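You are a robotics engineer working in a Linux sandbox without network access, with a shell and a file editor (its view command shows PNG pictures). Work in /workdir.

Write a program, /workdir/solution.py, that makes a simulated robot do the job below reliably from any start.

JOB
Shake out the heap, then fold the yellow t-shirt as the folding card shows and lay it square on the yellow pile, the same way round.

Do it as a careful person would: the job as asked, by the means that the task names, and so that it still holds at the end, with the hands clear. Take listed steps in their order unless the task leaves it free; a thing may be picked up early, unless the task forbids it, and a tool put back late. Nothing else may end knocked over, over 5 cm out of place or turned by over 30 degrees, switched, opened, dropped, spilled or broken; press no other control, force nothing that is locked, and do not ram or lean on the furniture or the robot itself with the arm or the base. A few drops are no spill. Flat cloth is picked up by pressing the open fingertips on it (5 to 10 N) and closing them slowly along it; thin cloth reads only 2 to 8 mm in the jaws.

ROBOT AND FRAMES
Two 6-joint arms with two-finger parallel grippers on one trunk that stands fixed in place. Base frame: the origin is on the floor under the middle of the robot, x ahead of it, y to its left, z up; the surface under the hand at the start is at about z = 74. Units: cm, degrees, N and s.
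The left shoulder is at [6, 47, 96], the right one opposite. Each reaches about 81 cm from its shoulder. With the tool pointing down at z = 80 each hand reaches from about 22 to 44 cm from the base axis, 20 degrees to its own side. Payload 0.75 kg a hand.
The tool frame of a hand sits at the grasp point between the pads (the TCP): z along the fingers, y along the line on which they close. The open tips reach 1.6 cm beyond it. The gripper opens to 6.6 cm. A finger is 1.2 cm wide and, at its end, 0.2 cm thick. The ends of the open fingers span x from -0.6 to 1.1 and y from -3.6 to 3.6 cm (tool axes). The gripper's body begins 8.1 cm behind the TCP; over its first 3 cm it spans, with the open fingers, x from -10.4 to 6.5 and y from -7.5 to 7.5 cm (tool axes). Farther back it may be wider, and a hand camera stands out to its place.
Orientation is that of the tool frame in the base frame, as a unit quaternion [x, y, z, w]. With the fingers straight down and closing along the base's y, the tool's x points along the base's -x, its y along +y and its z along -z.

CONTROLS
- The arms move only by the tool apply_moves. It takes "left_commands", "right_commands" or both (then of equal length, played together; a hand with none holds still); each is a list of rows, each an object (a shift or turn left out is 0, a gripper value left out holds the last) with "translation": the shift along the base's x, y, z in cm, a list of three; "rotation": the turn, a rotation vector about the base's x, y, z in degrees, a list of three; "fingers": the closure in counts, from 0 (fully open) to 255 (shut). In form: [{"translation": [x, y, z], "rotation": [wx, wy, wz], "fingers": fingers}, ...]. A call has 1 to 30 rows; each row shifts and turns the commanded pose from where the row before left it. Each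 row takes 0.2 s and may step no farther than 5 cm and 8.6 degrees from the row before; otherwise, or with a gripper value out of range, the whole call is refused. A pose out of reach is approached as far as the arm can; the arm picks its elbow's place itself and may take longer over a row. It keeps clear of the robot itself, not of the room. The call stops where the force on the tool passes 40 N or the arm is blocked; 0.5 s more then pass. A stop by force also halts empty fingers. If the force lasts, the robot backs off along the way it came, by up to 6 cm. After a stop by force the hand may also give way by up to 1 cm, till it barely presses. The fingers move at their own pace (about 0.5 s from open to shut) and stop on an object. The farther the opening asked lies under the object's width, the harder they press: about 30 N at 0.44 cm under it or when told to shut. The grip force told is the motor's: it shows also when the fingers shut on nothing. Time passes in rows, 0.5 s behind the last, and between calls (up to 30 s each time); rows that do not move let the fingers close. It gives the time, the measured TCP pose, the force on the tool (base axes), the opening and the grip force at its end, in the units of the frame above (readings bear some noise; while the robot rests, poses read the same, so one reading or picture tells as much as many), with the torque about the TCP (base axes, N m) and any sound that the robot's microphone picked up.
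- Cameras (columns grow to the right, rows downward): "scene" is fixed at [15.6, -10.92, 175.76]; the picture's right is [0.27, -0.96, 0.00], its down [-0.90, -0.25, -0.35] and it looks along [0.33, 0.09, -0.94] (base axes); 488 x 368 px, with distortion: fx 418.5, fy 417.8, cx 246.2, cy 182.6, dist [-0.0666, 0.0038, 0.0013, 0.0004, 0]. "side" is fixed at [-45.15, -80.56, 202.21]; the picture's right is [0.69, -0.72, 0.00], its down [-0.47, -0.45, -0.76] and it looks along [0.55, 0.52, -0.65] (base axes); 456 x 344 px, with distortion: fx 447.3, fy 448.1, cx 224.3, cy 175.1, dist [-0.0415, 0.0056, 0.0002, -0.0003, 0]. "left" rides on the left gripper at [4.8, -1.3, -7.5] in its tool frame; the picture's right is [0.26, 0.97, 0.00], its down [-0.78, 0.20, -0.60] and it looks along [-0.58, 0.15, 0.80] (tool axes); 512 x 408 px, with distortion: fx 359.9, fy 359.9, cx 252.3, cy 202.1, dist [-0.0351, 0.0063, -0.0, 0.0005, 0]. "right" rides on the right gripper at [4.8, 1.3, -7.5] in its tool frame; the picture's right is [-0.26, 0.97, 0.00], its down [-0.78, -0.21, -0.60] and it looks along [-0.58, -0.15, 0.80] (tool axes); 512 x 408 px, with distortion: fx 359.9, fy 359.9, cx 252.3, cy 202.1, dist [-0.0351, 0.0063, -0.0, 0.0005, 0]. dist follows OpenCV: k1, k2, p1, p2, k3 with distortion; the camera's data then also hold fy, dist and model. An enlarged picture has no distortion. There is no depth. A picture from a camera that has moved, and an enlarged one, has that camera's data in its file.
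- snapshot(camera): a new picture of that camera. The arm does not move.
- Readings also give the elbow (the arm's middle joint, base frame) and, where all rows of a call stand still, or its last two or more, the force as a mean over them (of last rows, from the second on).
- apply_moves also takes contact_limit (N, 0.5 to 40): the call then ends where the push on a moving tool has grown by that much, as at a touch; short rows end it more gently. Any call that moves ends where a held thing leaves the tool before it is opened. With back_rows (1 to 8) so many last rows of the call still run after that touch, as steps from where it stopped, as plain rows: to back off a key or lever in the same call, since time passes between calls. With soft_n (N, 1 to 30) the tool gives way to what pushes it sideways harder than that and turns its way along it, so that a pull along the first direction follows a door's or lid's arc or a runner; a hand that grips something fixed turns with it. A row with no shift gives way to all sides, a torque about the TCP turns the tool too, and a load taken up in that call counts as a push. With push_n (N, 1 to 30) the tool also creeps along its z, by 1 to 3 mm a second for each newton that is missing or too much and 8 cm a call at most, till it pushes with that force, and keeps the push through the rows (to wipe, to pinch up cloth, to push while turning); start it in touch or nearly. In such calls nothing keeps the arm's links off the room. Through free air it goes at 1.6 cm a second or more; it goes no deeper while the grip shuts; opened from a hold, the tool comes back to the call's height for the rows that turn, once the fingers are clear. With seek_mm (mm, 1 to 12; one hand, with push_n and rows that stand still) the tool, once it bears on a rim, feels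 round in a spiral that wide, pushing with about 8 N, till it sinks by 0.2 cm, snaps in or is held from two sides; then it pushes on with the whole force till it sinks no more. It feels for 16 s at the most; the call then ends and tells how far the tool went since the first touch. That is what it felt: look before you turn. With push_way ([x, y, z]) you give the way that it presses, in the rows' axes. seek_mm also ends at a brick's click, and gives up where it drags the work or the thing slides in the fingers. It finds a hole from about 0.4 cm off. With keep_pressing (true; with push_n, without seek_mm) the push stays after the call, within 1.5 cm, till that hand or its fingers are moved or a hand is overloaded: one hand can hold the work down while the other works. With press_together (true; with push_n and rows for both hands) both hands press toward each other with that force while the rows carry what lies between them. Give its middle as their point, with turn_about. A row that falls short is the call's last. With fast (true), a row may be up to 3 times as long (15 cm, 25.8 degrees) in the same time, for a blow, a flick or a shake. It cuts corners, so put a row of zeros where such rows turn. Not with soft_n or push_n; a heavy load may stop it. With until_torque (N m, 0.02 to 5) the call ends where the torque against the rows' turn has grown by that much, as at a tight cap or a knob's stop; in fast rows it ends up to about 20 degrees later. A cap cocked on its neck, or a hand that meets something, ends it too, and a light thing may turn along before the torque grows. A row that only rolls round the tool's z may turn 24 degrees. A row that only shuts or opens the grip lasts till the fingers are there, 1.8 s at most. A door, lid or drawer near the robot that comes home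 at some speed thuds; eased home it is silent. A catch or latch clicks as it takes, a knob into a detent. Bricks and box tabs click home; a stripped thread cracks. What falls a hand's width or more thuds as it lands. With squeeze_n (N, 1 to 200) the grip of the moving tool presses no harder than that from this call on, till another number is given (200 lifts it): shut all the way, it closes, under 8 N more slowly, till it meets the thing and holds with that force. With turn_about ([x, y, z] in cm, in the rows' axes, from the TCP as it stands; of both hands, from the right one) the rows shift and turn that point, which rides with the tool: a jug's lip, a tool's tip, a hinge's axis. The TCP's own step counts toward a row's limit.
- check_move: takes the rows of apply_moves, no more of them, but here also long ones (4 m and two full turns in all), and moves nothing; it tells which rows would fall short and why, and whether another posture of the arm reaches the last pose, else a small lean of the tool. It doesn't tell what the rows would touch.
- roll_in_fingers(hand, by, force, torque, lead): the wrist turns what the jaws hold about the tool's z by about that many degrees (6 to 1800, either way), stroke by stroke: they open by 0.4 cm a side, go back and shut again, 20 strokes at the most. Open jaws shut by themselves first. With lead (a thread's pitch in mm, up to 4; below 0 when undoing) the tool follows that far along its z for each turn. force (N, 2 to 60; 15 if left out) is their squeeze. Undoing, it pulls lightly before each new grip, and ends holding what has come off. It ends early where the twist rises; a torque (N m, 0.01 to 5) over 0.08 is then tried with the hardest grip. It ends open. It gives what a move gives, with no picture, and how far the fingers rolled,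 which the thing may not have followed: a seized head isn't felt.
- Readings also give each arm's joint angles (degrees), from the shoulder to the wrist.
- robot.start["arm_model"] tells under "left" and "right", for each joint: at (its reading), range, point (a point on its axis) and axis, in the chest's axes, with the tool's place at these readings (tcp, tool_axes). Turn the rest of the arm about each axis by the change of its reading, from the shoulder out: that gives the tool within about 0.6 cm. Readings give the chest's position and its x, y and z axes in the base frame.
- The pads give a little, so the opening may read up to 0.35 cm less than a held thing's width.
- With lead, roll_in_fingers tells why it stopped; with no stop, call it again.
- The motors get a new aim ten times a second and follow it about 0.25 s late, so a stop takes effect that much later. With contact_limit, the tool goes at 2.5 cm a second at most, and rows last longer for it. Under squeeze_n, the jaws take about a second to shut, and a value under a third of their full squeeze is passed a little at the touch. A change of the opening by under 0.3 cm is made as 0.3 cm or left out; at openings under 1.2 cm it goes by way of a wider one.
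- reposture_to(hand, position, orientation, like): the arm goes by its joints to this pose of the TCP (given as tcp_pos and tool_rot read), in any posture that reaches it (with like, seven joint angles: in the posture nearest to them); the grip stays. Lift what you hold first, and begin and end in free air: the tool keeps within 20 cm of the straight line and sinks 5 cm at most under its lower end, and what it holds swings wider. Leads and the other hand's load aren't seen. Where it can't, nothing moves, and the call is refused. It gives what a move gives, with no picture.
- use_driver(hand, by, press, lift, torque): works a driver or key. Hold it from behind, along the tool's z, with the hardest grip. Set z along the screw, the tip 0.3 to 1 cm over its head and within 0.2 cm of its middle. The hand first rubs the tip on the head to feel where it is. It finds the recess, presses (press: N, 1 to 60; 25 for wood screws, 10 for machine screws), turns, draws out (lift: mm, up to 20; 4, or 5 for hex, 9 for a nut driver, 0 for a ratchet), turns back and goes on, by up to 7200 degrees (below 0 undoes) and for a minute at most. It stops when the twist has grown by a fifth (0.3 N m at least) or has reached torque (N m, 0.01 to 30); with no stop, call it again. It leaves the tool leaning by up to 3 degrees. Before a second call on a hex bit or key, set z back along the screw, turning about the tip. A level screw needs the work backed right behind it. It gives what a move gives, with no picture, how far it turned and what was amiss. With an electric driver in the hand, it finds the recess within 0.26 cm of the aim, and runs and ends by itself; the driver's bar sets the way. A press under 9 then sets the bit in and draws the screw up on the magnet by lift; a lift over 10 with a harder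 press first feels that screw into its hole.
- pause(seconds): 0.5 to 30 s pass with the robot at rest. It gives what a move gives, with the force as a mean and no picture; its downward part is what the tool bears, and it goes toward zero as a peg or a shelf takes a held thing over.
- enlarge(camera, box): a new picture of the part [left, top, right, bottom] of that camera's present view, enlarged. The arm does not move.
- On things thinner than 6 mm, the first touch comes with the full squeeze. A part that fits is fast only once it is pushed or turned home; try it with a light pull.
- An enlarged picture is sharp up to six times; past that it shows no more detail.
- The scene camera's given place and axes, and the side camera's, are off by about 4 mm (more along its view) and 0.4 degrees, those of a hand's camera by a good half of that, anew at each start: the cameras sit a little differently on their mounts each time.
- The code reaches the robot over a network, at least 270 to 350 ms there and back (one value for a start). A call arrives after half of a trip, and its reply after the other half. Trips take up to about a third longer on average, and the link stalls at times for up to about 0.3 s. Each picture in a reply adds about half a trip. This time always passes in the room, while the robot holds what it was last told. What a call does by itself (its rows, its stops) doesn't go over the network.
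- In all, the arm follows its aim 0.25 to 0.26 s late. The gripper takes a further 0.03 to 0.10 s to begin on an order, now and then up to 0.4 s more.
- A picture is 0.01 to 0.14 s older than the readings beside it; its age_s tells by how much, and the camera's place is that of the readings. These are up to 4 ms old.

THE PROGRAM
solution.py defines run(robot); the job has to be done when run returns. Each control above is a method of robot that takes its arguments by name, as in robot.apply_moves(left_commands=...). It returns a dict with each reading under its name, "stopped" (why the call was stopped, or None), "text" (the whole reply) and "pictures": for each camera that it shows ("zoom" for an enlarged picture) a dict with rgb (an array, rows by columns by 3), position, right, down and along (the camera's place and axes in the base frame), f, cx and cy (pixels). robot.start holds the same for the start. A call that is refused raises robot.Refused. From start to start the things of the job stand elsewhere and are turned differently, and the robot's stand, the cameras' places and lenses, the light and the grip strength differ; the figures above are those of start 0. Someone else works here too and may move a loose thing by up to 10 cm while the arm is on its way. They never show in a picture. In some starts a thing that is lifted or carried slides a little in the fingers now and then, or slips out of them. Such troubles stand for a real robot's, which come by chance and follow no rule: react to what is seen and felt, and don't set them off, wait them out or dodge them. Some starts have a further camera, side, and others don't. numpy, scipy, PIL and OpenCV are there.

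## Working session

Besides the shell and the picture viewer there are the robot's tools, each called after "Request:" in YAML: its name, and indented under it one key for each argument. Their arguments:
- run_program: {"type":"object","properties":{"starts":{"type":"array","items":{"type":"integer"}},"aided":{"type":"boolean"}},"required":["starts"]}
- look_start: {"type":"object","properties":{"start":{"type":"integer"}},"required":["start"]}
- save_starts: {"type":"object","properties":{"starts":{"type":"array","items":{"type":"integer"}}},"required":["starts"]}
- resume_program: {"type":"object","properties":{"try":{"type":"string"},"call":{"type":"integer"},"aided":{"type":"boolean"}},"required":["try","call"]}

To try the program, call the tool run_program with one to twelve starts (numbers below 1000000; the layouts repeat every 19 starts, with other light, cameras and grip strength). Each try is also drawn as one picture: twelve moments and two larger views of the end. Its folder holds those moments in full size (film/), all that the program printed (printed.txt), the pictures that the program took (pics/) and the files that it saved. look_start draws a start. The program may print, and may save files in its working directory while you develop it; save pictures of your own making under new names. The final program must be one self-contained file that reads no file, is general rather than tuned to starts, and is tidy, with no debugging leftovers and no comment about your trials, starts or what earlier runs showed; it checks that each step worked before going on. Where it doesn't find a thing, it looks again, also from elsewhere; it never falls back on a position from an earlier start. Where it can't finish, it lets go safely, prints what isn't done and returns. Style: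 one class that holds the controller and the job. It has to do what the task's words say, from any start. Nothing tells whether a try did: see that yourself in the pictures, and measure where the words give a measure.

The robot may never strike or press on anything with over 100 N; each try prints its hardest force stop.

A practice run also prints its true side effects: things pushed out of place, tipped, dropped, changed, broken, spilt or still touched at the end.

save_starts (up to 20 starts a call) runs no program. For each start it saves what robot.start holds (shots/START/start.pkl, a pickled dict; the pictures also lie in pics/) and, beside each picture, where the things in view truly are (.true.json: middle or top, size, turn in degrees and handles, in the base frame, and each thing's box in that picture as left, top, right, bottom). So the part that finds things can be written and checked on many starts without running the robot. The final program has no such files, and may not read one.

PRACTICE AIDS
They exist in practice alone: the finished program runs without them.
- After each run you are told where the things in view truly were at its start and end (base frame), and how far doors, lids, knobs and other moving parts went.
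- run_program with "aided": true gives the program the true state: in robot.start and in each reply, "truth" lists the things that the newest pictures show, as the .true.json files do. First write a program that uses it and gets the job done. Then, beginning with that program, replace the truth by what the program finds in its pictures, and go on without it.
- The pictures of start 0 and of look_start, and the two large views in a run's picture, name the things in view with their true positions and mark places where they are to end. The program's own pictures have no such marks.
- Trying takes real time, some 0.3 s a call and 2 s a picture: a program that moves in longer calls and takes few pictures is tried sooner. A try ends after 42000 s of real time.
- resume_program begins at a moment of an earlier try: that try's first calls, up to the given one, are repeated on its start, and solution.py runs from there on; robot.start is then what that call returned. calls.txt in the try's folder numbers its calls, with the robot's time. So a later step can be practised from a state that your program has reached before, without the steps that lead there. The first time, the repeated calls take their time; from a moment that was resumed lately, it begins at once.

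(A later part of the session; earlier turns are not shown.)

```bash
cd /workdir; cat src/a_base.py
```

```text
"""Shake out a t-shirt, fold it as the card shows and lay it square on its pile.

Lengths are in cm and angles in degrees. A hand's pose is six numbers: the place
of its fingertips, the lean of its fingers (a vector in the table's plane) and
its twist (the bearing of the side that faces away from its camera).
"""
from contextlib import suppress
from functools import partial
from itertools import islice, product
from types import SimpleNamespace

import cv2
import numpy as np
from scipy import ndimage
from scipy.spatial import cKDTree
from scipy.spatial.transform import Rotation
from scipy.stats import siegelslopes

HANDS = ('left', 'right')
TABLE = 74.0
UP, RISE = np.eye(3)[2], np.eye(6)[2]
ROBOT_FRONT, DECK_EDGE = 19.4, (18.0, 82.0)
SHOULDER = {'left': np.array([6.0, 47.0, 96.0]), 'right': np.array([6.0, -47.0, 96.0])}
PARKED = {'left': (20, 62, 104), 'right': (20, -66, 104)}
UPPER_ARM, FOREARM, HAND, FINGERTIP = 30.6, 30.0, 21.6, 1.6
FULL_OPENING, PLAIN_SPEED = 6.6, 4.5
FINGERS_DOWN = Rotation.from_quat([0, 1, 0, 0])
LEANS = np.array(sorted(np.arange(-60, 130.5, 0.5), key=abs))

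# Likely errors: five joints of each arm, then the scene camera's place and direction.
ERROR_SIZES = np.r_[np.radians([1.5, 1.0, 1.0, 3.5, 2.0] * 2), [0.4] * 3, np.radians([0.4] * 3)]

# The flat shirt, as (across, toward the collar) from the middle between its sleeve tips.
HALF_OUTLINE = np.array([(0, 10.6), (5.8, 12.5), (14.7, 8.8), (21, 5), (26, 0),
                         (21, -7.8), (17, -7), (17, -35), (0, -35)])
OUTLINE = np.vstack([HALF_OUTLINE, HALF_OUTLINE[-2::-1] * (-1, 1)])
SLEEVE_TIP, HEM_CORNER, MID_SHOULDER = HALF_OUTLINE[4], HALF_OUTLINE[7], np.array([12, 9.9])

# A folded shirt, as (across, toward the collar) from its middle.
FOLDED_HALF = np.array([10.1, 12.2])
PRINT_BELOW_MIDDLE = 3.1
PILE_TOP = TABLE + 4.1

# Pictures are redrawn as top views on this grid.
PIXELS, FAR_LEFT, GRID_SHAPE = 5, np.array([90.0, 65.0]), (400, 680)


def expect(condition, complaint):
    if not condition:
        raise RuntimeError(complaint)


def norm(v):
    return np.linalg.norm(v, axis=-1)


def unit(v):
    return np.asarray(v, float) / np.maximum(norm(v), 1e-9)[..., None]


def heading(angle):
    return np.stack([np.cos(np.radians(angle)), np.sin(np.radians(angle))], -1)


def bearing(v):
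    return np.degrees(np.arctan2(v[1], v[0]))


def wrap(angle, period=360):
    return (angle + period / 2) % period - period / 2


def at(point, z):
    return np.array([point[0], point[1], z], float)


def axes(angle):
    """Rows: a shirt's across and collar directions, when its collar points along angle."""
    return np.array([heading(angle + 90), heading(angle)])


def place(local, frame):
    """From a shirt's own coordinates to the table's; frame is (x, y, collar bearing)."""
    return frame[:2] + np.asarray(local) @ axes(frame[2])


def local(points, frame):
    return (np.asarray(points)[..., :2] - frame[:2]) @ axes(frame[2]).T


# ---------------------------------------------------------------- arm geometry

def swing(lean):
    lean = np.asarray(lean, float)
    return Rotation.from_rotvec(np.stack([lean[..., 1], -lean[..., 0], 0 * lean[..., 0]], -1), degrees=True)


def lean_of(direction):
    return unit(direction[:2]) * np.degrees(np.arctan2(norm(direction[:2]), -direction[2]))


def orientation(pose):
    return swing(pose[3:5]) * Rotation.from_euler('z', pose[5], degrees=True) * FINGERS_DOWN


def outward(hand, point):
    return bearing(np.asarray(point)[:2] - SHOULDER[hand][:2])


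def limbs(hand, tip, direction):
    """The wrist as seen from the shoulder, and the forearm's direction."""
    wrist = tip - HAND * direction - SHOULDER[hand]
    span = norm(wrist)
    bend = np.arccos(np.clip((FOREARM ** 2 + span ** 2 - UPPER_ARM ** 2) / (2 * FOREARM * span), -1, 1))
    pitch = (np.arctan2(wrist[..., 2], norm(wrist[..., :2])) - bend)[..., None]
    return wrist, np.concatenate([unit(wrist[..., :2]) * np.cos(pitch), np.sin(pitch)], -1)


def arm_can(hand, tip, leans, stretch=57.5):
    """For each lean: the arm reaches tip, and its wrist stays bent downward."""
    direction = swing(leans).apply(-UP)
    wrist, forearm = limbs(hand, tip, direction)
    straight = (direction * forearm).sum(-1)
    downward = (np.cross(forearm, direction) * np.cross(UP, wrist)).sum(-1) > 0
    return ((norm(wrist) <= stretch) & (norm(wrist[..., :2]) > 14) & downward
            & (straight < np.cos(np.radians(15))) & (straight > -0.4))


def wrist_turn(hand, pose):
    """The angle of an arm's last joint."""
    rotation, roughly = orientation(pose), pose[5] - outward(hand, pose)
    direction = rotation.apply(UP)
    x, y, _ = rotation.inv().apply(np.cross(limbs(hand, pose[:3], direction)[1], direction))
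    return roughly + wrap(bearing((y, -x)) - roughly)


def within_reach(hand, pose):
    """The nearest pose that the arm can take: leaning first, and only then falling short."""
    pose = np.array(pose, float)
    for _ in range(200):
        away = pose[:3] - SHOULDER[hand]
        leans = pose[3:5] + LEANS[:, None] * unit(away[:2])
        for stretch in (57.5, 58.2, 58.8):
            possible = arm_can(hand, pose[:3], leans, stretch)
            if possible.any():
                pose[3:5] = leans[possible.argmax()]
                turn = wrist_turn(hand, pose)
                pose[5] += np.clip(turn, -168, 168) - turn
                return pose
        pose[:2] -= 0.25 * unit(away[:2]) * np.sign(norm(away) - 45)
    return pose


def bulk(hand, pose):
    """Balls that enclose a gripper and its forearm: their middles and radii."""
    rotation = orientation(pose)
    wrist, forearm = limbs(hand, pose[:3], rotation.apply(UP))
    gripper = pose[:3] + rotation.apply([(0, 0, -11), (0, 0, -16), (-8, 0, -11.5)])
    middles = np.vstack([gripper, SHOULDER[hand] + wrist - np.array([[0], [8], [16]]) * forearm])
    return middles, np.array([6.3, 6.3, 3.2, 5, 4.5, 4.5])


def off_deck(pose):
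    """How far a gripper stays from the deck that carries the arms."""
    parts = pose[:3] + orientation(pose).apply([(-8, 0, -11.5), (5, 0, -9.5), (0, 5, -11.2), (0, -5, -11.2), (0, 0, -18)])
    return (norm(np.maximum(parts[:, ::2] - DECK_EDGE, 0)) - (3.2, 2, 3.2, 3.2, 5)).min()


def clearance(one, other):
    return (norm(one[0][:, None] - other[0]) - one[1][:, None] - other[1]).min()


def kept_apart(poses):
    """Poses for both hands, with the grippers leaning away from each other as far as is needed."""
    poses = {hand: within_reach(hand, pose) for hand, pose in poses.items()}
    for _ in range(20):
        left, right = (bulk(hand, poses[hand]) for hand in HANDS)
        if clearance(left, right) > 1.2:
            break
        apart = unit((left[0][0] - right[0][0])[:2]) + (0, 1)
        for hand, sign in zip(HANDS, (-1, 1)):
            leaned = within_reach(hand, poses[hand] + np.r_[0, 0, 0, 2 * sign * apart, 0])
            if off_deck(leaned) > 1:
                poses[hand] = leaned
    return poses


def resampled(route, where, marks=None):
    marks = np.linspace(0, 1, len(route)) if marks is None else marks
    return np.stack([np.interp(where, marks, column) for column in np.transpose(route)], -1)


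def arc(start, end, height):
    """Poses from start to end along half an ellipse."""
    angle = np.linspace(0, np.pi, 13)[1:, None]
    return start + (end - start) * (1 - np.cos(angle)) / 2 + np.sin(angle) * height * RISE


def trailing(length, height, friction=0.7):
    """How far behind a hand the end of a cloth lies, when the hand draws it over the table at that height."""
    middle = length + friction * height
    lying = middle - np.sqrt(middle ** 2 - length ** 2 + height ** 2)
    tension = friction * lying + 1e-6
    return lying + tension * np.arcsinh((length - lying) / tension)


def error_terms(hand, tip, direction, camera):
    """How errors of the arms' joints and of the camera's mount shift a hand in the picture, and turn it."""
    wrist, forearm = limbs(hand, tip, direction)
    level = unit(np.cross(UP, wrist))
    joint_axes = np.array([UP, level, level, forearm, unit(np.cross(forearm, direction))])
    pivots = SHOULDER[hand] + np.array([0 * UP, 0 * UP, wrist - FOREARM * forearm, wrist, wrist])
    own = slice(5 * HANDS.index(hand), 5 * HANDS.index(hand) + 5)
    shift, turn = np.zeros((2, 3, len(ERROR_SIZES)))
    shift[:, own], turn[:, own] = np.cross(joint_axes, tip - pivots).T, joint_axes.T
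    ray = tip - camera
    shift[:, 10:] = np.hstack([np.eye(3), np.cross(np.eye(3), ray).T])
    return shift[:2] - np.outer(ray[:2] / ray[2], shift[2]), turn


def fit_errors(terms, measured):
    """The most plausible errors that explain the measurements; stray ones count for little."""
    terms, measured = np.array(terms) * ERROR_SIZES / 0.12, np.array(measured) / 0.12
    weight = np.ones(len(measured))
    for _ in range(10):
        errors = np.linalg.solve(terms.T * weight @ terms + np.eye(len(ERROR_SIZES)), terms.T * weight @ measured)
        weight = 1 / (1 + ((terms @ errors - measured) / 2) ** 2)
    return errors * ERROR_SIZES


# ---------------------------------------------------------------- pictures

def to_cell(points):
    return ((FAR_LEFT - np.asarray(points)[..., :2]) * PIXELS)[..., ::-1]


def from_cell(cells):
    return FAR_LEFT - np.asarray(cells)[..., ::-1] / PIXELS


GRID = from_cell(np.stack(np.meshgrid(np.arange(GRID_SHAPE[1]), np.arange(GRID_SHAPE[0])), -1))


def sample(image, points):
    cells = np.moveaxis(to_cell(points)[..., ::-1], -1, 0)
    return ndimage.map_coordinates(image.astype(np.float32), cells.reshape(2, -1), order=1).reshape(cells.shape[1:])


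def disc(radius):
    size = 2 * round(radius * PIXELS) + 1
    return cv2.getStructuringElement(cv2.MORPH_ELLIPSE, (size, size))


def grow(mask, radius):
    return cv2.dilate(mask.astype(np.uint8), disc(radius)) > 0


def shrink(mask, radius):
    return cv2.erode(mask.astype(np.uint8), disc(radius)) > 0


def depth_in(mask):
    """Distance from the mask's border: positive inside it, negative outside."""
    inside, outside = (cv2.distanceTransform(m.astype(np.uint8), cv2.DIST_L2, 5) for m in (mask, ~mask))
    return (inside - outside - np.where(mask, 0.5, -0.5)) / PIXELS


def largest(mask):
    labels, count = ndimage.label(mask)
    return labels == 1 + np.bincount(labels.ravel())[1:].argmax() if count else mask


def border(mask):
    return mask & ~ndimage.binary_erosion(mask)


def normals(mask, points):
    """The ways out of a mask at points on its border."""
    down, right = np.gradient(ndimage.gaussian_filter(depth_in(mask), 0.8 * PIXELS))
    return unit(np.stack([sample(down, points), sample(right, points)], -1))


def cloth_in(view):
    return ndimage.binary_fill_holes(shrink(grow(view.yellow, 0.4), 0.4) | grow(view.purple, 0.6) & grow(view.yellow, 6))


def project(picture, points):
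    offset = np.asarray(points, float) - picture['position']
    x, y = (offset @ picture[axis] / (offset @ picture['along']) for axis in ('right', 'down'))
    if picture.get('dist') is not None:
        k1, k2, p1, p2, k3 = picture['dist']
        r2 = x * x + y * y
        gain = 1 + k1 * r2 + k2 * r2 ** 2 + k3 * r2 ** 3
        x, y = (x * gain + 2 * p1 * x * y + p2 * (r2 + 2 * x * x),
                y * gain + p1 * (r2 + 2 * y * y) + 2 * p2 * x * y)
    return np.stack([picture['f'] * x + picture['cx'], picture.get('fy', picture['f']) * y + picture['cy']], -1)


def wood_tint(green, tint, seen):
    """The table's tint at each brightness: it fades where sunlight nearly blinds the camera."""
    even = ndimage.maximum_filter(green, 7) - ndimage.minimum_filter(green, 7) < 0.13 * green
    plain = seen & even & (green > 60)
    counts = np.histogram2d(green[plain], tint[plain], [np.arange(0, 261, 4), np.arange(0.1, 0.581, 0.01)])[0]
    counts = ndimage.gaussian_filter(counts, (0.7, 1.2))
    commonest = 11 + counts[:, 11:].sum(0).argmax()
    first = counts[:, commonest].argmax()
    ridge = np.zeros(len(counts))
    for levels in (range(first, len(counts)), range(first, -1, -1)):
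        index = commonest
        for level in levels:
            lowest = max(index - 4, 0)
            near = counts[level, lowest:index + 4]
            if near.max() > 4:
                index = lowest + near.argmax()
            ridge[level] = 0.105 + 0.01 * index
    return np.interp(green, np.arange(2, 260, 4), ndimage.gaussian_filter1d(ridge, 1))


def top_view(picture, z=TABLE + 0.4):
    """The picture as seen from straight above at height z, sorted by colour."""
    points = np.dstack([GRID, np.full(GRID_SHAPE, z)])
    pixels = project(picture, points).astype(np.float32)
    ahead = unit(points - picture['position']) @ picture['along'] > 0.6
    seen = ahead & ((pixels > 1) & (pixels < np.array(picture['rgb'].shape[1::-1]) - 2)).all(-1)
    rgb = cv2.remap(picture['rgb'], pixels[..., 0], pixels[..., 1], cv2.INTER_LINEAR, borderMode=cv2.BORDER_REPLICATE)
    red, green, blue = np.moveaxis(cv2.GaussianBlur(rgb.astype(np.float32), (0, 0), 0.9) + 2, -1, 0)
    tint = np.log(green / blue)
    excess = tint - wood_tint(green, tint, seen)
    white = max(np.percentile(green[seen], 99.9), 215)
    warm = seen & (red > 0.97 * green)
    yellow = warm & (green > 30) & (excess > np.clip(0.0033 * (white - green), 0.035, 0.19))
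    wood = warm & ~yellow & (green > 45) & (excess > -0.13) & (tint > 0.14)
    plain = green[shrink(wood, 1.5) & (abs(excess) < 0.06)]
    glare = warm & (green > np.percentile(np.r_[plain, 255], 99.7) + 2) & grow(shrink(yellow, 0.3), 3)
    yellow = ndimage.binary_propagation(yellow, mask=yellow | glare)
    wood &= ~yellow
    purple = seen & (tint < -0.12) & (red > 1.1 * green)
    return SimpleNamespace(rgb=rgb, green=green, seen=seen, yellow=yellow, wood=wood, purple=purple)


def find_fingertips(picture, tip, rotation):
    """Where an enlarged picture shows the end of the shut fingers, at the height of tip."""
    red, _, blue = np.moveaxis(cv2.GaussianBlur(picture['rgb'].astype(np.float32), (0, 0), 1.5) + 2, -1, 0)
    warmth, background = np.log(red / blue), np.percentile(red, 70)
    darkest = red <= np.percentile(red, 5)
    grey = (abs(warmth - np.median(warmth[darkest]) - 0.05) < 0.3) & (red < 0.72 * background)
    pixels = np.argwhere(largest(ndimage.binary_opening(grey, iterations=2)))[:, ::-1]
    if len(pixels) < 200:
        return None
    origin, behind, beside = project(picture, [tip, tip - rotation.apply(UP), tip + rotation.apply([1, 0, 0])])
    basis = np.array([origin - behind, beside - origin])
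    along, across = np.linalg.solve(basis.T, (pixels - origin).T)
    end = np.sort(along)[-10]
    across = across[abs(along - end + 0.5) < 0.08]
    if len(across) < 5 or not 1.05 < np.ptp(across) < 2.0:
        return None
    u, v = origin + np.array([end, (across.min() + across.max()) / 2 + 0.1]) @ basis
    ray = (np.array(picture['along']) + np.array(picture['right']) * (u - picture['cx']) / picture['f']
           + np.array(picture['down']) * (v - picture['cy']) / picture['f'])
    found = picture['position'] + ray * (tip[2] - picture['position'][2]) / ray[2]
    return found[:2] if norm(found - tip) < 4.5 else None


def find_front_edge(view):
    """The table's front edge, as its distance from the robot and the bearing of its normal.

    It is the clearest straight change of colour between the robot and the cloth.
    """
    red, green, blue = np.moveaxis(np.log(view.rgb + 4.0), -1, 0)
    cloth = largest(shrink(view.yellow, 1))
    angles, distances, along = np.arange(-54.0, 55.0), np.arange(16, 48, 0.25), np.arange(-50.0, 50.0)
    lines = np.array([distances[:, None, None] * heading(a) + along[:, None] * heading(a + 90) for a in angles])
    wood = sample(view.wood & shrink(view.seen, 1.5) & ~grow(cloth, 2), lines)[:, 8:] > 0.5
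    change = 0
    for shade, step in ((green, 0.3), (red - green, 0.05), (green - blue, 0.2)):
        values = sample(shade, lines)
        change += (np.clip((values[:, 6:-2] - values[:, 2:-6]) / step, -1, 1) * wood).sum(-1) ** 2
    distances = distances[4:-4]
    possible = (distances > ROBOT_FRONT) & (distances < (GRID[cloth] @ heading(angles).T).min(0, initial=40)[:, None])
    score = change * distances * possible * (change == ndimage.maximum_filter(change, (5, 9)))
    row, column = np.unravel_index(score.argmax(), score.shape)
    return distances[column], angles[row]


def find_folded(view, near=None):
    """The frame of the folded shirt whose print shows in a view at its height, or None."""
    cloth = ndimage.binary_fill_holes(view.yellow | view.purple)
    evidence = ndimage.gaussian_filter(cloth.astype(np.float32) - (~cloth & view.wood), 1.5)
    steps = np.linspace(-1, 1, 13)[:, None]
    sides = [(steps * (0, 8) + (9.8 * sign, 0), (sign, 0)) for sign in (1, -1)]
    sides += [(steps * (7.5, 0) + (0, 11.6 * sign - 0.3), (0, sign)) for sign in (1, -1)]
    rim, away = np.vstack([p for p, _ in sides]), np.repeat([d for _, d in sides], len(steps), 0)
    offsets = np.linspace(0.3, 2.1, 7)[:, None, None] * away
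    labels, count = ndimage.label(view.purple & cloth)
    best, best_score = None, 0.45
    for label in range(1, count + 1):
        spot = GRID[labels == label]
        if not 18 < len(spot) / PIXELS ** 2 < 42 or (near is not None and norm(spot.mean(0) - near[:2]) > 20):
            continue
        frames = np.array([np.r_[spot.mean(0) + PRINT_BELOW_MIDDLE * heading(a), a] for a in np.arange(-180, 180, 0.5)])
        contrast = sample(evidence, np.array([[place(rim - offsets, f), place(rim + offsets, f)] for f in frames]))
        score = ndimage.gaussian_filter1d((contrast[:, 0] - contrast[:, 1]).mean((1, 2)) / 2, 3, mode='wrap')
        if score.max() > best_score:
            best, best_score = frames[score.argmax()], score.max()
    return best


def register(points, outline, frame, hold_turn=0.0):
    """Fit a frame so that the points lie on the outline. Returns it and the points' distances."""
    tree, frame = cKDTree(outline), np.array(frame, float)
    for scale in np.geomspace(4, 0.7, 60):
        own = local(points, frame)
        distance, nearest = tree.query(own)
        weight = 1 / (1 + (distance / scale) ** 2)
        weight /= weight.sum()
        here, there = own - weight @ own, outline[nearest] - weight @ outline[nearest]
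        turn = np.arctan2(weight @ (here[:, 0] * there[:, 1] - here[:, 1] * there[:, 0]),
                          weight @ (here * there).sum(-1) + hold_turn)
        middle = place(weight @ own, frame)
        frame[2] += np.degrees(turn)
        frame[:2] = middle - (weight @ outline[nearest]) @ axes(frame[2])
    return frame, distance


def match(view, outline, outward_ways, guess):
    """The frame near a guess in which a view has cloth just inside an outline and table just outside it."""
    cloth, table = (ndimage.gaussian_filter(mask.astype(np.float32), 1.2) for mask in (view.yellow, view.wood))
    shifts = np.stack(np.meshgrid(np.arange(-3, 3.1, 0.3), np.arange(-7, 7.1, 0.3)), -1).reshape(-1, 2)
    best, best_score = guess, 0.25 * len(outline)
    for turn in np.arange(-8, 8.1, 2):
        frame = guess + (0, 0, turn)
        inside, outside = (place(outline + side * outward_ways, frame) + shifts[:, None] for side in (-0.5, 0.5))
        score = (sample(cloth, inside) * sample(table, outside)).sum(-1)
        if score.max() > best_score:
            best, best_score = frame + np.r_[shifts[score.argmax()], 0], score.max()
    return best


def traced(corners, step=0.2):
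    """Points all along the line through some corners."""
    return np.vstack([np.linspace(a, b, int(norm(b - a) / step) + 1, endpoint=False) for a, b in zip(corners, corners[1:])])


def furthest(points, direction):
    """The corner of a set of points that lies furthest in a direction."""
    reach = points @ unit(direction)
    return points[reach > reach.max() - 0.25].mean(0)


def find_sleeve(shirt):
    """A sleeve that lies flat: its tip, its side of the shirt and the collar's bearing; or None."""
    depth, tips, angles = depth_in(shirt), GRID[border(shirt)][::3], np.arange(0, 360, 4.0)
    shape = traced(np.vstack([HALF_OUTLINE[1:7], (17, -13)]), 1.0)[3:] - SLEEVE_TIP
    best, least = None, 0.49
    for side in (1, -1):
        turns = np.array([axes(angle) * [[side], [1]] for angle in angles])
        misfit = np.minimum(abs(sample(depth, tips[:, None, None] + shape @ turns)), 2.5).mean(-1)
        misfit += sample(depth, tips[:, None] + (-8, 1) @ turns) < 2
        if misfit.min() < least:
            tip, turn = np.unravel_index(misfit.argmin(), misfit.shape)
            corner = furthest(GRID[shirt & (norm(GRID - tips[tip]) < 4)], turns[turn, 0])
            best, least = SimpleNamespace(tip=corner, side=side, collar=angles[turn]), misfit.min()
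    return best


def loose_corner(shirt):
    """A sleeve's tip, or else the far corner of the part that sticks out furthest from the body of the cloth."""
    sleeve = find_sleeve(shirt)
    if sleeve:
        return sleeve.tip
    radius = min(5.0, 0.8 * depth_in(shirt).max())
    body = largest(grow(shrink(shirt, radius), radius))
    length = -depth_in(body) * shirt
    end = GRID.reshape(-1, 2)[length.argmax()]
    part = shirt & (length > 0.4 * length.max()) & (norm(GRID - end) < 9)
    return furthest(GRID[part], unit(end - GRID[body].mean(0)) + (0.9, 0))


def trailing_corner(shirt):
    """The corner that hung lowest, when the shirt has been trailed to the right."""
    return furthest(GRID[shirt], (-0.2, 1))


def free_corner(shirt):
    """The corner that lies free when the shirt is draped from two others."""
    sleeve = find_sleeve(shirt)
    return sleeve.tip if sleeve else furthest(GRID[shirt], heading(35))


def half_spans(frame):
    """How far a folded shirt reaches from its middle along the table's x and y."""
    return FOLDED_HALF @ abs(axes(frame[2]))


def after_push(frame, way, length, turn):
    """Where a folded shirt gets to if it is pushed along the bearing way while it turns steadily."""
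    return frame + np.r_[length * heading(way + turn / 2), turn]


def pile_distance(one, other):
    return norm(one[:2] - other[:2]) + 0.12 * abs(wrap(one[2] - other[2]))
```

```bash
cd /workdir; sed -n 1,420p src/b_job.py
```

```text
class ShirtFolder:
    """The controller and the job."""

    def __init__(self, robot):
        self.robot, self.state = robot, robot.start
        self.scene = robot.start['pictures']['scene']
        self.errors = np.zeros(len(ERROR_SIZES))
        self.aim, self.sent, self.held = {}, {}, set()
        self.view = self.shirt = self.rim = self.free = self.edge = self.right_limit = None
        self.frame = self.pile = None
        self.pile_top, self.pile_was = PILE_TOP, []
        for hand in HANDS:
            self.resync(hand)

    # ------------------------------------------------------------ moving

    def call(self, control, **arguments):
        reply = getattr(self.robot, control)(**arguments)
        if 'left_tcp_pos' in reply:
            self.state = reply
        return reply

    def reading(self, hand):
        rotation = Rotation.from_quat(self.state[hand + '_tool_rot'])
        direction = rotation.apply(UP)
        tip, lean = self.state[hand + '_tcp_pos'] + FINGERTIP * direction, lean_of(direction)
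        twist = bearing((swing(lean).inv() * rotation).apply([-1, 0, 0]))
        return np.r_[tip, lean, outward(hand, tip) + wrap(twist - outward(hand, tip))]

    def width(self, hand):
        return self.state[hand + '_gripper_width']

    def error(self, hand, pose):
        """What a pose that the motors read lacks, to be the pose that the scene camera sees."""
        direction = swing(pose[3:5]).apply(-UP)
        shift, turn = error_terms(hand, pose[:3], direction, self.scene['position'])
        turned = Rotation.from_rotvec(turn @ self.errors).apply(direction)
        return np.r_[shift @ self.errors, 0, lean_of(turned) - pose[3:5], 0]

    def where(self, hand):
        return self.reading(hand) + self.error(hand, self.reading(hand))

    def for_motors(self, hand, pose):
        return within_reach(hand, pose - self.error(hand, within_reach(hand, pose)))

    def resync(self, hand):
        self.sent[hand], self.aim[hand] = self.reading(hand), self.where(hand)

    def lag(self, hand):
        """How far the soft arm trails its command."""
        return np.r_[np.clip(self.sent[hand] - self.reading(hand), -2.2, 2.2)[:3], 0, 0, 0]

    def gap(self):
        return norm((self.where('left') - self.where('right'))[:3])

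    def raised(self, hands, height):
        return {hand: self.aim[hand] + height * RISE for hand in hands}

    def carrying(self, hand, point, lean=(0, 0), twist=None):
        """A pose at point, twisted as asked or as now, as far as that is easy on the wrist."""
        twist = self.aim[hand][5] if twist is None else twist
        return np.r_[point, lean, np.clip(twist, outward(hand, point) - 150, outward(hand, point) + 150)]

    def rows(self, leg, hands, speed):
        """Rows for one leg: it may name poses for hands, an opening and a least number of rows."""
        routes = {hand: np.vstack([self.aim[hand], leg.get(hand, self.aim[hand])]) for hand in hands}
        count = max(len(route) + int(norm(np.diff(route * (3, 3, 3, 1, 1, 1), axis=0)).sum() / 6)
                    for route in routes.values())
        paths = {hand: np.array([self.sent[hand]] + [self.for_motors(hand, pose) if hand in leg else self.sent[hand]
                                                     for pose in resampled(route, np.linspace(0, 1, count)[1:])])
                 for hand, route in routes.items()}
        steps = np.diff(list(paths.values()), axis=1)
        turns = (norm(steps[..., 3:5]) + abs(steps[..., 5])) / (21 if speed > PLAIN_SPEED else 7.5)
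        effort = np.r_[0, np.cumsum(np.maximum(norm(steps[..., :3]) / speed, turns).max(0) + 1e-6)]
        marks = np.linspace(0, effort[-1], 1 + max(int(np.ceil(effort[-1])), leg.get('rows', 1)))
        rows = {}
        for hand in hands:
            poses = resampled(paths[hand], marks, effort)
            turned = Rotation.concatenate([orientation(pose) for pose in poses])
            shifts = np.diff(poses[:, :3] - FINGERTIP * turned.apply(UP), axis=0)
            rotations = (turned[1:] * turned[:-1].inv()).as_rotvec(degrees=True)
            rows[hand] = [{'translation': shift.tolist(), 'rotation': rotation.tolist()}
                          for shift, rotation in zip(shifts, rotations)]
            if 'opening' in leg:
                opening = leg['opening'][hand] if isinstance(leg['opening'], dict) else leg['opening']
                rows[hand][0]['fingers'] = round(255 * (1 - opening / FULL_OPENING))
            self.aim[hand], self.sent[hand] = routes[hand][-1], poses[-1]
        return rows

    def move(self, *legs, speed=PLAIN_SPEED, leeway=4.5, **options):
        """Play legs one after another; speed is in cm a row. Raises if stopped or if a grip is lost."""
        hands = [hand for hand in HANDS if any(hand in leg for leg in legs)]
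        parts = [self.rows(leg, hands, leg.get('speed', speed)) for leg in legs]
        rows = {hand + '_commands': [row for part in parts for row in part[hand]] for hand in hands}
        if max(leg.get('speed', speed) for leg in legs) > PLAIN_SPEED:
            options['fast'] = True
        for first in range(0, len(rows[hands[0] + '_commands']), 30):
            self.call('apply_moves', **{name: some[first:first + 30] for name, some in rows.items()}, **options)
            if self.state['stopped']:
                break
        astray = [hand for hand in hands if norm((self.sent[hand] - self.reading(hand))[:3]) > leeway]
        for hand in hands if self.state['stopped'] else astray:
            self.resync(hand)
        emptied = {hand for hand in self.held if self.width(hand) < 0.02}
        self.held -= emptied
        expect(not emptied, 'the shirt slipped from the fingers')
        expect(not self.state['stopped'], f"a move was stopped ({self.state['stopped']})")
        expect(not astray, 'a hand did not get where it was sent')

    def follow(self, stages, **options):
        """Take both hands through a list of poses for the two."""
        self.move({hand: [poses[hand] for poses in stages] for hand in HANDS}, **options)

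    def park(self, *hands):
        hands = hands or HANDS
        self.move({hand: self.aim[hand] + max(88 - self.aim[hand][2], 0) * RISE for hand in hands},
                  {hand: np.r_[PARKED[hand], 0, 0, outward(hand, PARKED[hand])] for hand in hands}, speed=12, leeway=15)
        for hand in hands:
            if norm(self.lag(hand)) > 1.3:
                self.resync(hand)

    def press(self, force, down, *legs):
        """Press the fingertips down from the given poses, and keep them pressed through the legs."""
        self.move(down, {'rows': 4}, *legs, push_n=force, push_way=[0, 0, -1], squeeze_n=60)
        for hand in down:
            self.sent[hand][2] = self.aim[hand][2] = self.reading(hand)[2] - 0.6

    def let_go(self, *hands):
        """Open the hands, draw them back along their fingers and take them out of the view."""
        self.held -= set(hands)
        back = {hand: self.aim[hand] + np.r_[swing(self.aim[hand][3:5]).apply(5.5 * UP), 0, 0, 0] for hand in hands}
        self.move({'opening': 3.2, 'rows': 2}, back, {hand: pose + 4 * RISE for hand, pose in back.items()}, speed=3)
        self.park(*hands)

    def smooth_and_let_go(self, *hands):
        """Open the fingers along the table, which undoes their pinch, and take the hands away."""
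        self.held -= set(hands)
        self.press(3, {hand: self.aim[hand] + self.lag(hand) - 0.5 * RISE for hand in hands}, {'opening': 4.5})
        self.let_go(*hands)

    def shake(self, *hands):
        down, up = self.raised(hands, -12), self.raised(hands, 0)
        self.move(down, {}, up, {}, down, {}, up, {}, speed=14)

    # ------------------------------------------------------------ looking

    def snapshot(self, camera):
        return self.call('snapshot', camera=camera)['pictures'][camera]

    def look(self):
        """Find the pile, the shirt, and the part of the shirt's rim that shows against the table."""
        self.scene = self.snapshot('scene')
        self.view = view = top_view(self.scene)
        if 'left' not in self.held:
            pile = find_folded(top_view(self.scene, self.pile_top), self.pile)
            self.pile = self.pile if pile is None else pile
        cloth = cloth_in(view) & (GRID[..., 0] > ROBOT_FRONT)
        dark = view.green < 0.6 * ndimage.maximum_filter(view.green, 5 * PIXELS)
        hidden = grow(shrink(~cloth & (dark | ~view.wood), 0.4), 1.2)
        for z in (TABLE, self.pile_top) if self.pile is not None else ():
            camera = np.array(self.scene['position'])
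            spots = camera[:2] + (GRID - camera[:2]) * (camera[2] - z) / (camera[2] - TABLE)
            cover = (abs(local(spots, self.pile)) < FOLDED_HALF + 0.8).all(-1)
            cloth, hidden = cloth & ~cover, hidden | grow(cover, 0.6)
        self.shirt = grow(largest(shrink(cloth, 0.6)), 1.0) & cloth
        self.rim = GRID[border(self.shirt) & ~hidden]

    def find_shirt(self):
        for _ in range(3):
            self.look()
            if self.shirt.sum() > 100 * PIXELS ** 2:
                return
        raise RuntimeError('the shirt is not to be seen')

    def survey(self):
        """Find the pile and the free part of the table, and learn where the hands truly are."""
        self.park()
        self.find_shirt()
        if self.pile is None:
            raise RuntimeError('the yellow pile is not to be seen')
        self.edge, turn = find_front_edge(self.view)
        if abs(turn) > 15:
            raise RuntimeError('the table does not lie in reach of both hands')
        self.free = self.view.wood | self.view.yellow | self.view.purple
        self.right_limit = self.find_right_limit()
        self.calibrate()
        if not sample(self.view.seen, [(self.edge + 8, self.right_limit - 4), (50, self.right_limit - 4)]).all():
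            for y in (-25, -40, -55):
                self.move({'right': np.r_[24, y, 102, -15, 0, 0], 'opening': 0}, {}, speed=10)
                self.free |= self.view_from_hand('right').wood & ~shrink(self.view.seen, 1)
            self.right_limit = self.find_right_limit()
            self.park('right')

    def view_from_hand(self, hand):
        picture, pose = dict(self.snapshot(hand)), self.reading(hand)
        error = self.error(hand, pose)
        turn = orientation(pose + error) * orientation(pose).inv()
        picture['position'] = pose[:3] + error[:3] + turn.apply(picture['position'] - pose[:3])
        for axis in ('right', 'down', 'along'):
            picture[axis] = turn.apply(picture[axis])
        return top_view(picture)

    def obstacles(self):
        return GRID[grow(shrink(~self.free, 1.0), 1.0) & (GRID[..., 0] > self.edge + 4)]

    def find_right_limit(self):
        x, y = self.obstacles().T
        return y[(x < 54) & (y < min(-10, GRID[self.shirt][:, 1].min() - 2))].max(initial=-65)

    def far_limit(self, right, left):
        """Where the free table ends, ahead of the robot, between two values of y."""
        x, y = self.obstacles().T
        return x[(x > 52) & (y > right) & (y < left)].min(initial=90)

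    def pile_side(self):
        return self.pile[1] - half_spans(self.pile)[1] - 0.7

    def showing_poses(self, hand):
        """Varied poses in which the scene camera sees the fingertips from the side, over the table."""
        random, camera = np.random.default_rng(0), np.array(self.scene['position'])
        side = 1 if hand == 'left' else -1
        low, high = np.array([33, -15, 88]), np.array([min(52, self.far_limit(-20, 30) - 12), 32, 92])
        backdrop = shrink(ndimage.binary_fill_holes(self.free) & (GRID[..., 0] > self.edge), 3)
        for _ in range(6000):
            tip = random.uniform(low, high) * (1, side, 1)
            lean = random.uniform(15, 55) * heading(random.uniform(0, 360))
            pose = np.r_[tip, lean, outward(hand, tip) + random.uniform(-50, 50)]
            sight = orientation(pose).inv().apply(unit(camera - tip))
            if (abs(sight[1]) > 0.7 and -0.6 < sight[0] < 0.2 and arm_can(hand, tip, lean[None])[0]
                    and sample(backdrop, camera + (tip - camera) * (camera[2] - TABLE) / (camera[2] - tip[2])) > 0.5):
                yield pose

    def calibrate(self):
        """Fit the arms' errors to where the scene camera sees the fingertips."""
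        terms, measured = [], []
        for hand in HANDS:
            wanted = len(measured) + 2 * 11
            for pose in islice(self.showing_poses(hand), 25):
                self.move({hand: pose, 'opening': 0}, {}, speed=10)
                tip, rotation = self.reading(hand)[:3], orientation(self.reading(hand))
                pixels = project(self.scene, tip + 6 * np.array([(1, 0, 0), (-1, 0, 0), (0, 1, 0), (0, -1, 0)]))
                box = np.clip([pixels.min(0), pixels.max(0)], 0, self.scene['rgb'].shape[1::-1]).astype(int)
                picture = self.call('enlarge', camera='scene', box=box.ravel().tolist())['pictures']['zoom']
                seen = find_fingertips(picture, tip, rotation)
                if seen is not None:
                    terms.extend(error_terms(hand, tip, rotation.apply(UP), self.scene['position'])[0])
                    measured.extend(seen - tip[:2])
                if len(measured) == wanted:
                    break
            self.park(hand)
        if measured:
            self.errors = fit_errors(terms, measured)
        for hand in HANDS:
            self.aim[hand] = self.sent[hand] + self.error(hand, self.sent[hand])

    # ------------------------------------------------------------ gripping cloth

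    def grip(self, hand, cost, pose, opening, sweep=(0, 0)):
        return SimpleNamespace(cost=cost, pose=pose, bulk=bulk(hand, pose), opening=opening, sweep=np.r_[sweep, 0, 0, 0, 0])

    def corner_grips(self, hand, corner, deeper=0.0, opening=3.5):
        """Pinches near a corner, with both fingertips level on the cloth."""
        depth, leans = depth_in(self.shirt) - deeper, np.arange(-10, 47, 2.0)
        spots = GRID[(norm(GRID - corner) < 5.5 + 2 * deeper) & (depth >= 1.2) & (GRID[..., 0] > self.edge + 1.2)][::2]
        error = self.error(hand, within_reach(hand, np.r_[corner, TABLE, 0, 0, 0]))[:3]
        for turn in np.arange(-96, 101, 8.0):
            twist = outward(hand, corner) + turn
            jaw = heading(twist + 90) * opening / 2
            fit = spots[np.minimum(sample(depth, spots + jaw), sample(depth, spots - jaw)) >= 0.6]
            tips = np.column_stack([fit, np.full(len(fit), TABLE)])
            cost = norm(fit - corner)[:, None] + 0.02 * abs(leans) + 0.003 * abs(turn)
            cost[~arm_can(hand, tips[:, None] - error, leans[:, None] * heading(twist), 58.2)] = np.inf
            if np.isfinite(cost).any():
                spot, lean = np.unravel_index(cost.argmin(), cost.shape)
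                pose = np.r_[tips[spot], leans[lean] * heading(twist), twist]
                if off_deck(pose) > 1:
                    yield self.grip(hand, cost.min(), pose, opening)

    def edge_grips(self, hand, spot, outer, opening, tilt, leeway=(-30, 30), most_turn=115, sweeps=True):
        """Pinches in which one finger stays on a spot, while the other comes from the bearing outer.

        That one is lower by tilt, runs along the table and sweeps the cloth's edge up against the first.
        """
        tip, leans = at(spot, TABLE), np.arange(-26, 47, 2.0)
        true_tip = tip - self.error(hand, within_reach(hand, np.r_[tip, 0, 0, 0]))[:3]
        for turn in np.arange(-most_turn, most_turn + 1, 3.0):
            twist = outward(hand, spot) + turn
            askew = wrap(twist + 90 - outer, 180)
            way = heading(outer + askew)
            vectors = leans[:, None] * heading(twist) - tilt * way
            cost = (leans / 30) ** 2 + 0.001 * abs(turn) + (askew / 25) ** 2
            possible = np.flatnonzero(arm_can(hand, true_tip, vectors, 58.2) & (leeway[0] <= askew <= leeway[1])
                                      & arm_can(hand, true_tip + at(way * opening / 2, 0), vectors, 58.4))
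            for index in possible[cost[possible].argsort()][::3]:
                pose = np.r_[tip, vectors[index], twist]
                if min(off_deck(pose), off_deck(pose + np.r_[way * opening / 2, 0, 0, 0, 0])) > 1:
                    yield self.grip(hand, cost[index], pose, opening, way * sweeps)

    def nearest_grips(self, hand, corner, deeper=0.0):
        """Pinches at a corner, or else as near to it as the hand can get."""
        rim = GRID[border(self.shirt)][::15]
        for point in [corner, *rim[norm(rim - corner).argsort()]]:
            grips = list(self.corner_grips(hand, point, deeper))
            if self.choose({hand: grips}):
                return grips
        return []

    def choose(self, options):
        """The best of the hands' grips that keep the arms apart, or None."""
        holding = [bulk(hand, self.aim[hand]) for hand in self.held]
        for grips in sorted(product(*options.values()), key=lambda some: sum(grip.cost for grip in some)):
            arms = holding + [grip.bulk for grip in grips]
            if len(arms) < 2 or clearance(*arms) > 0.5:
                return dict(zip(options, grips))
        return None

    def pinch(self, grips, force, thickness):
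        """Press the open fingertips on the cloth and close them along it."""
        def above(height):
            return {hand: grip.pose + grip.opening / 2 * grip.sweep + height * RISE for hand, grip in grips.items()}

        def stroke(share):
            return {'opening': {hand: max(grip.opening * (1 - share), 1.3) * (share < 1) for hand, grip in grips.items()},
                    **{hand: down[hand] - (min(share + 0.2, 1) * grip.opening / 2 + 0.08 * force) * grip.sweep
                       - self.SINK * share * grip.opening * RISE for hand, grip in grips.items()}}

        self.move({**above(12), 'opening': {hand: grip.opening for hand, grip in grips.items()}, 'speed': 12}, {},
                  {**above(1.8 + thickness), 'speed': 3.5})
        down = {hand: self.aim[hand] + self.lag(hand) - (1.2 + 0.7 * thickness) * RISE for hand in grips}
        sweeping = any(grip.sweep.any() for grip in grips.values())
        strokes = [{'rows': 3}, *map(stroke, (0.2, 0.45, 0.7, 1))] if sweeping else []
        self.press(force, down, *strokes, {'opening': 0})

    SINK = 0.11

    def take(self, options, force=7, thickness=0.3, least=0.15):
        """Pinch the cloth till the fingers read the least width; after a miss, look again and reach further in."""
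        for deeper in (0, 0.4, 0.8):
            grips = self.choose(options(deeper))
            expect(grips, 'a part of the shirt is out of reach')
            self.pinch(grips, force, thickness)
            if all(least * (1 - 0.6 * deeper) < self.width(hand) < 2.2 for hand in grips):
                self.held |= set(grips)
                return
            self.smooth_and_let_go(*grips)
            self.find_shirt()
        raise RuntimeError('the fingers did not catch the cloth')

    def take_corner(self, hand, find):
        """Take the corner that a function finds in the shirt's outline. Returns whether the hand got near it."""
        self.take(lambda deeper: {hand: self.nearest_grips(hand, find(self.shirt), deeper)}, force=6)
        return norm(self.aim[hand][:2] - find(self.shirt)) < 6

    # ------------------------------------------------------------ shaking out

    def shake_out(self):
        """Go from corner to corner until the hands hold one side of the shirt, and spread it out by that."""
        self.take_loose_corner()
        for _ in range(4):
            self.hang_and_trail(65)
            self.take_corner('left', trailing_corner)
            self.hang_and_drape()
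            sleeve = find_sleeve(self.shirt)
            if self.take_corner('right', free_corner) and sleeve and sleeve.side > 0 and abs(wrap(sleeve.collar + 48)) < 25:
                self.spread_out()
                return
            self.move({'left': self.carrying('left', at(self.aim['left'][:2] + (6, 0), TABLE + 2))})
            self.let_go('left')
        raise RuntimeError('the shirt did not come to lie open')

    def take_loose_corner(self):
        """Take a corner of the heap with the right hand; the left one fetches it if it is too far for that."""
        self.find_shirt()
        corner = loose_corner(self.shirt)
        left, right = (min((norm(grip.pose[:2] - corner) for grip in self.nearest_grips(hand, corner)), default=99)
                       for hand in HANDS)
        if right <= max(left, 3.3):
            self.take_corner('right', loose_corner)
            return
        self.take_corner('left', loose_corner)
        self.lay_aside()
        self.find_shirt()
        self.take_corner('right', lambda shirt: furthest(GRID[shirt], (0, 1)))

    def lay_aside(self):
        """Lay what is held on the free part of the table, with the held part to the left, and let go."""
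        hands, x = sorted(self.held), max(38, self.edge + 12)
        places = {'left': -6, 'right': -24} if len(hands) == 2 else {hands[0]: -14}

        def over(z, onward=0):
            return {hand: self.carrying(hand, (x, places[hand] + onward, z)) for hand in hands}

        self.move({**self.raised(hands, 8), 'speed': 4}, over(115, 19), over(115), over(94),
                  {**over(TABLE + 2, min(self.pile_side() - 5, 3) - max(places.values())), 'speed': 4}, speed=7)
        self.let_go(*hands)

    def hang_and_trail(self, length):
        """Shake the shirt by one corner, then trail it over the table so that its lowest corner lies free.

        length is how far it hangs down at most; if it turns out to be much shorter, it is trailed once more.
        """
        x, first = max(40, self.edge + 14), min(self.pile_side() - 4, 10)
        last = max(first - length + 15, self.right_limit + 3)
        self.move({**self.raised(['right'], 8), 'speed': 4}, {'right': self.carrying('right', (41, -15, TABLE + length + 3))},
                  speed=10)
        self.shake('right')
        self.move({'right': self.carrying('right', (x, first, TABLE + length - 7)), 'speed': 7}, {},
                  {'right': self.carrying('right', (x, first, TABLE + length - 14))},
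                  {'right': self.carrying('right', (x, last, TABLE + length - first + last))})
        self.find_shirt()
        corner = trailing_corner(self.shirt)
        if norm(corner - SHOULDER['left'][:2]) > 68 and length > 45:
            self.hang_and_trail(max(length - max(first - 6 - corner[1], 8), 38))

    def hang_and_drape(self):
        """Shake the shirt by two opposite corners and drape it so that a third lies free."""
        gap = np.clip(self.gap() + 6, 30, 49.5)
        y = min(self.pile_side() - 3, max(8, self.right_limit + 55))
```

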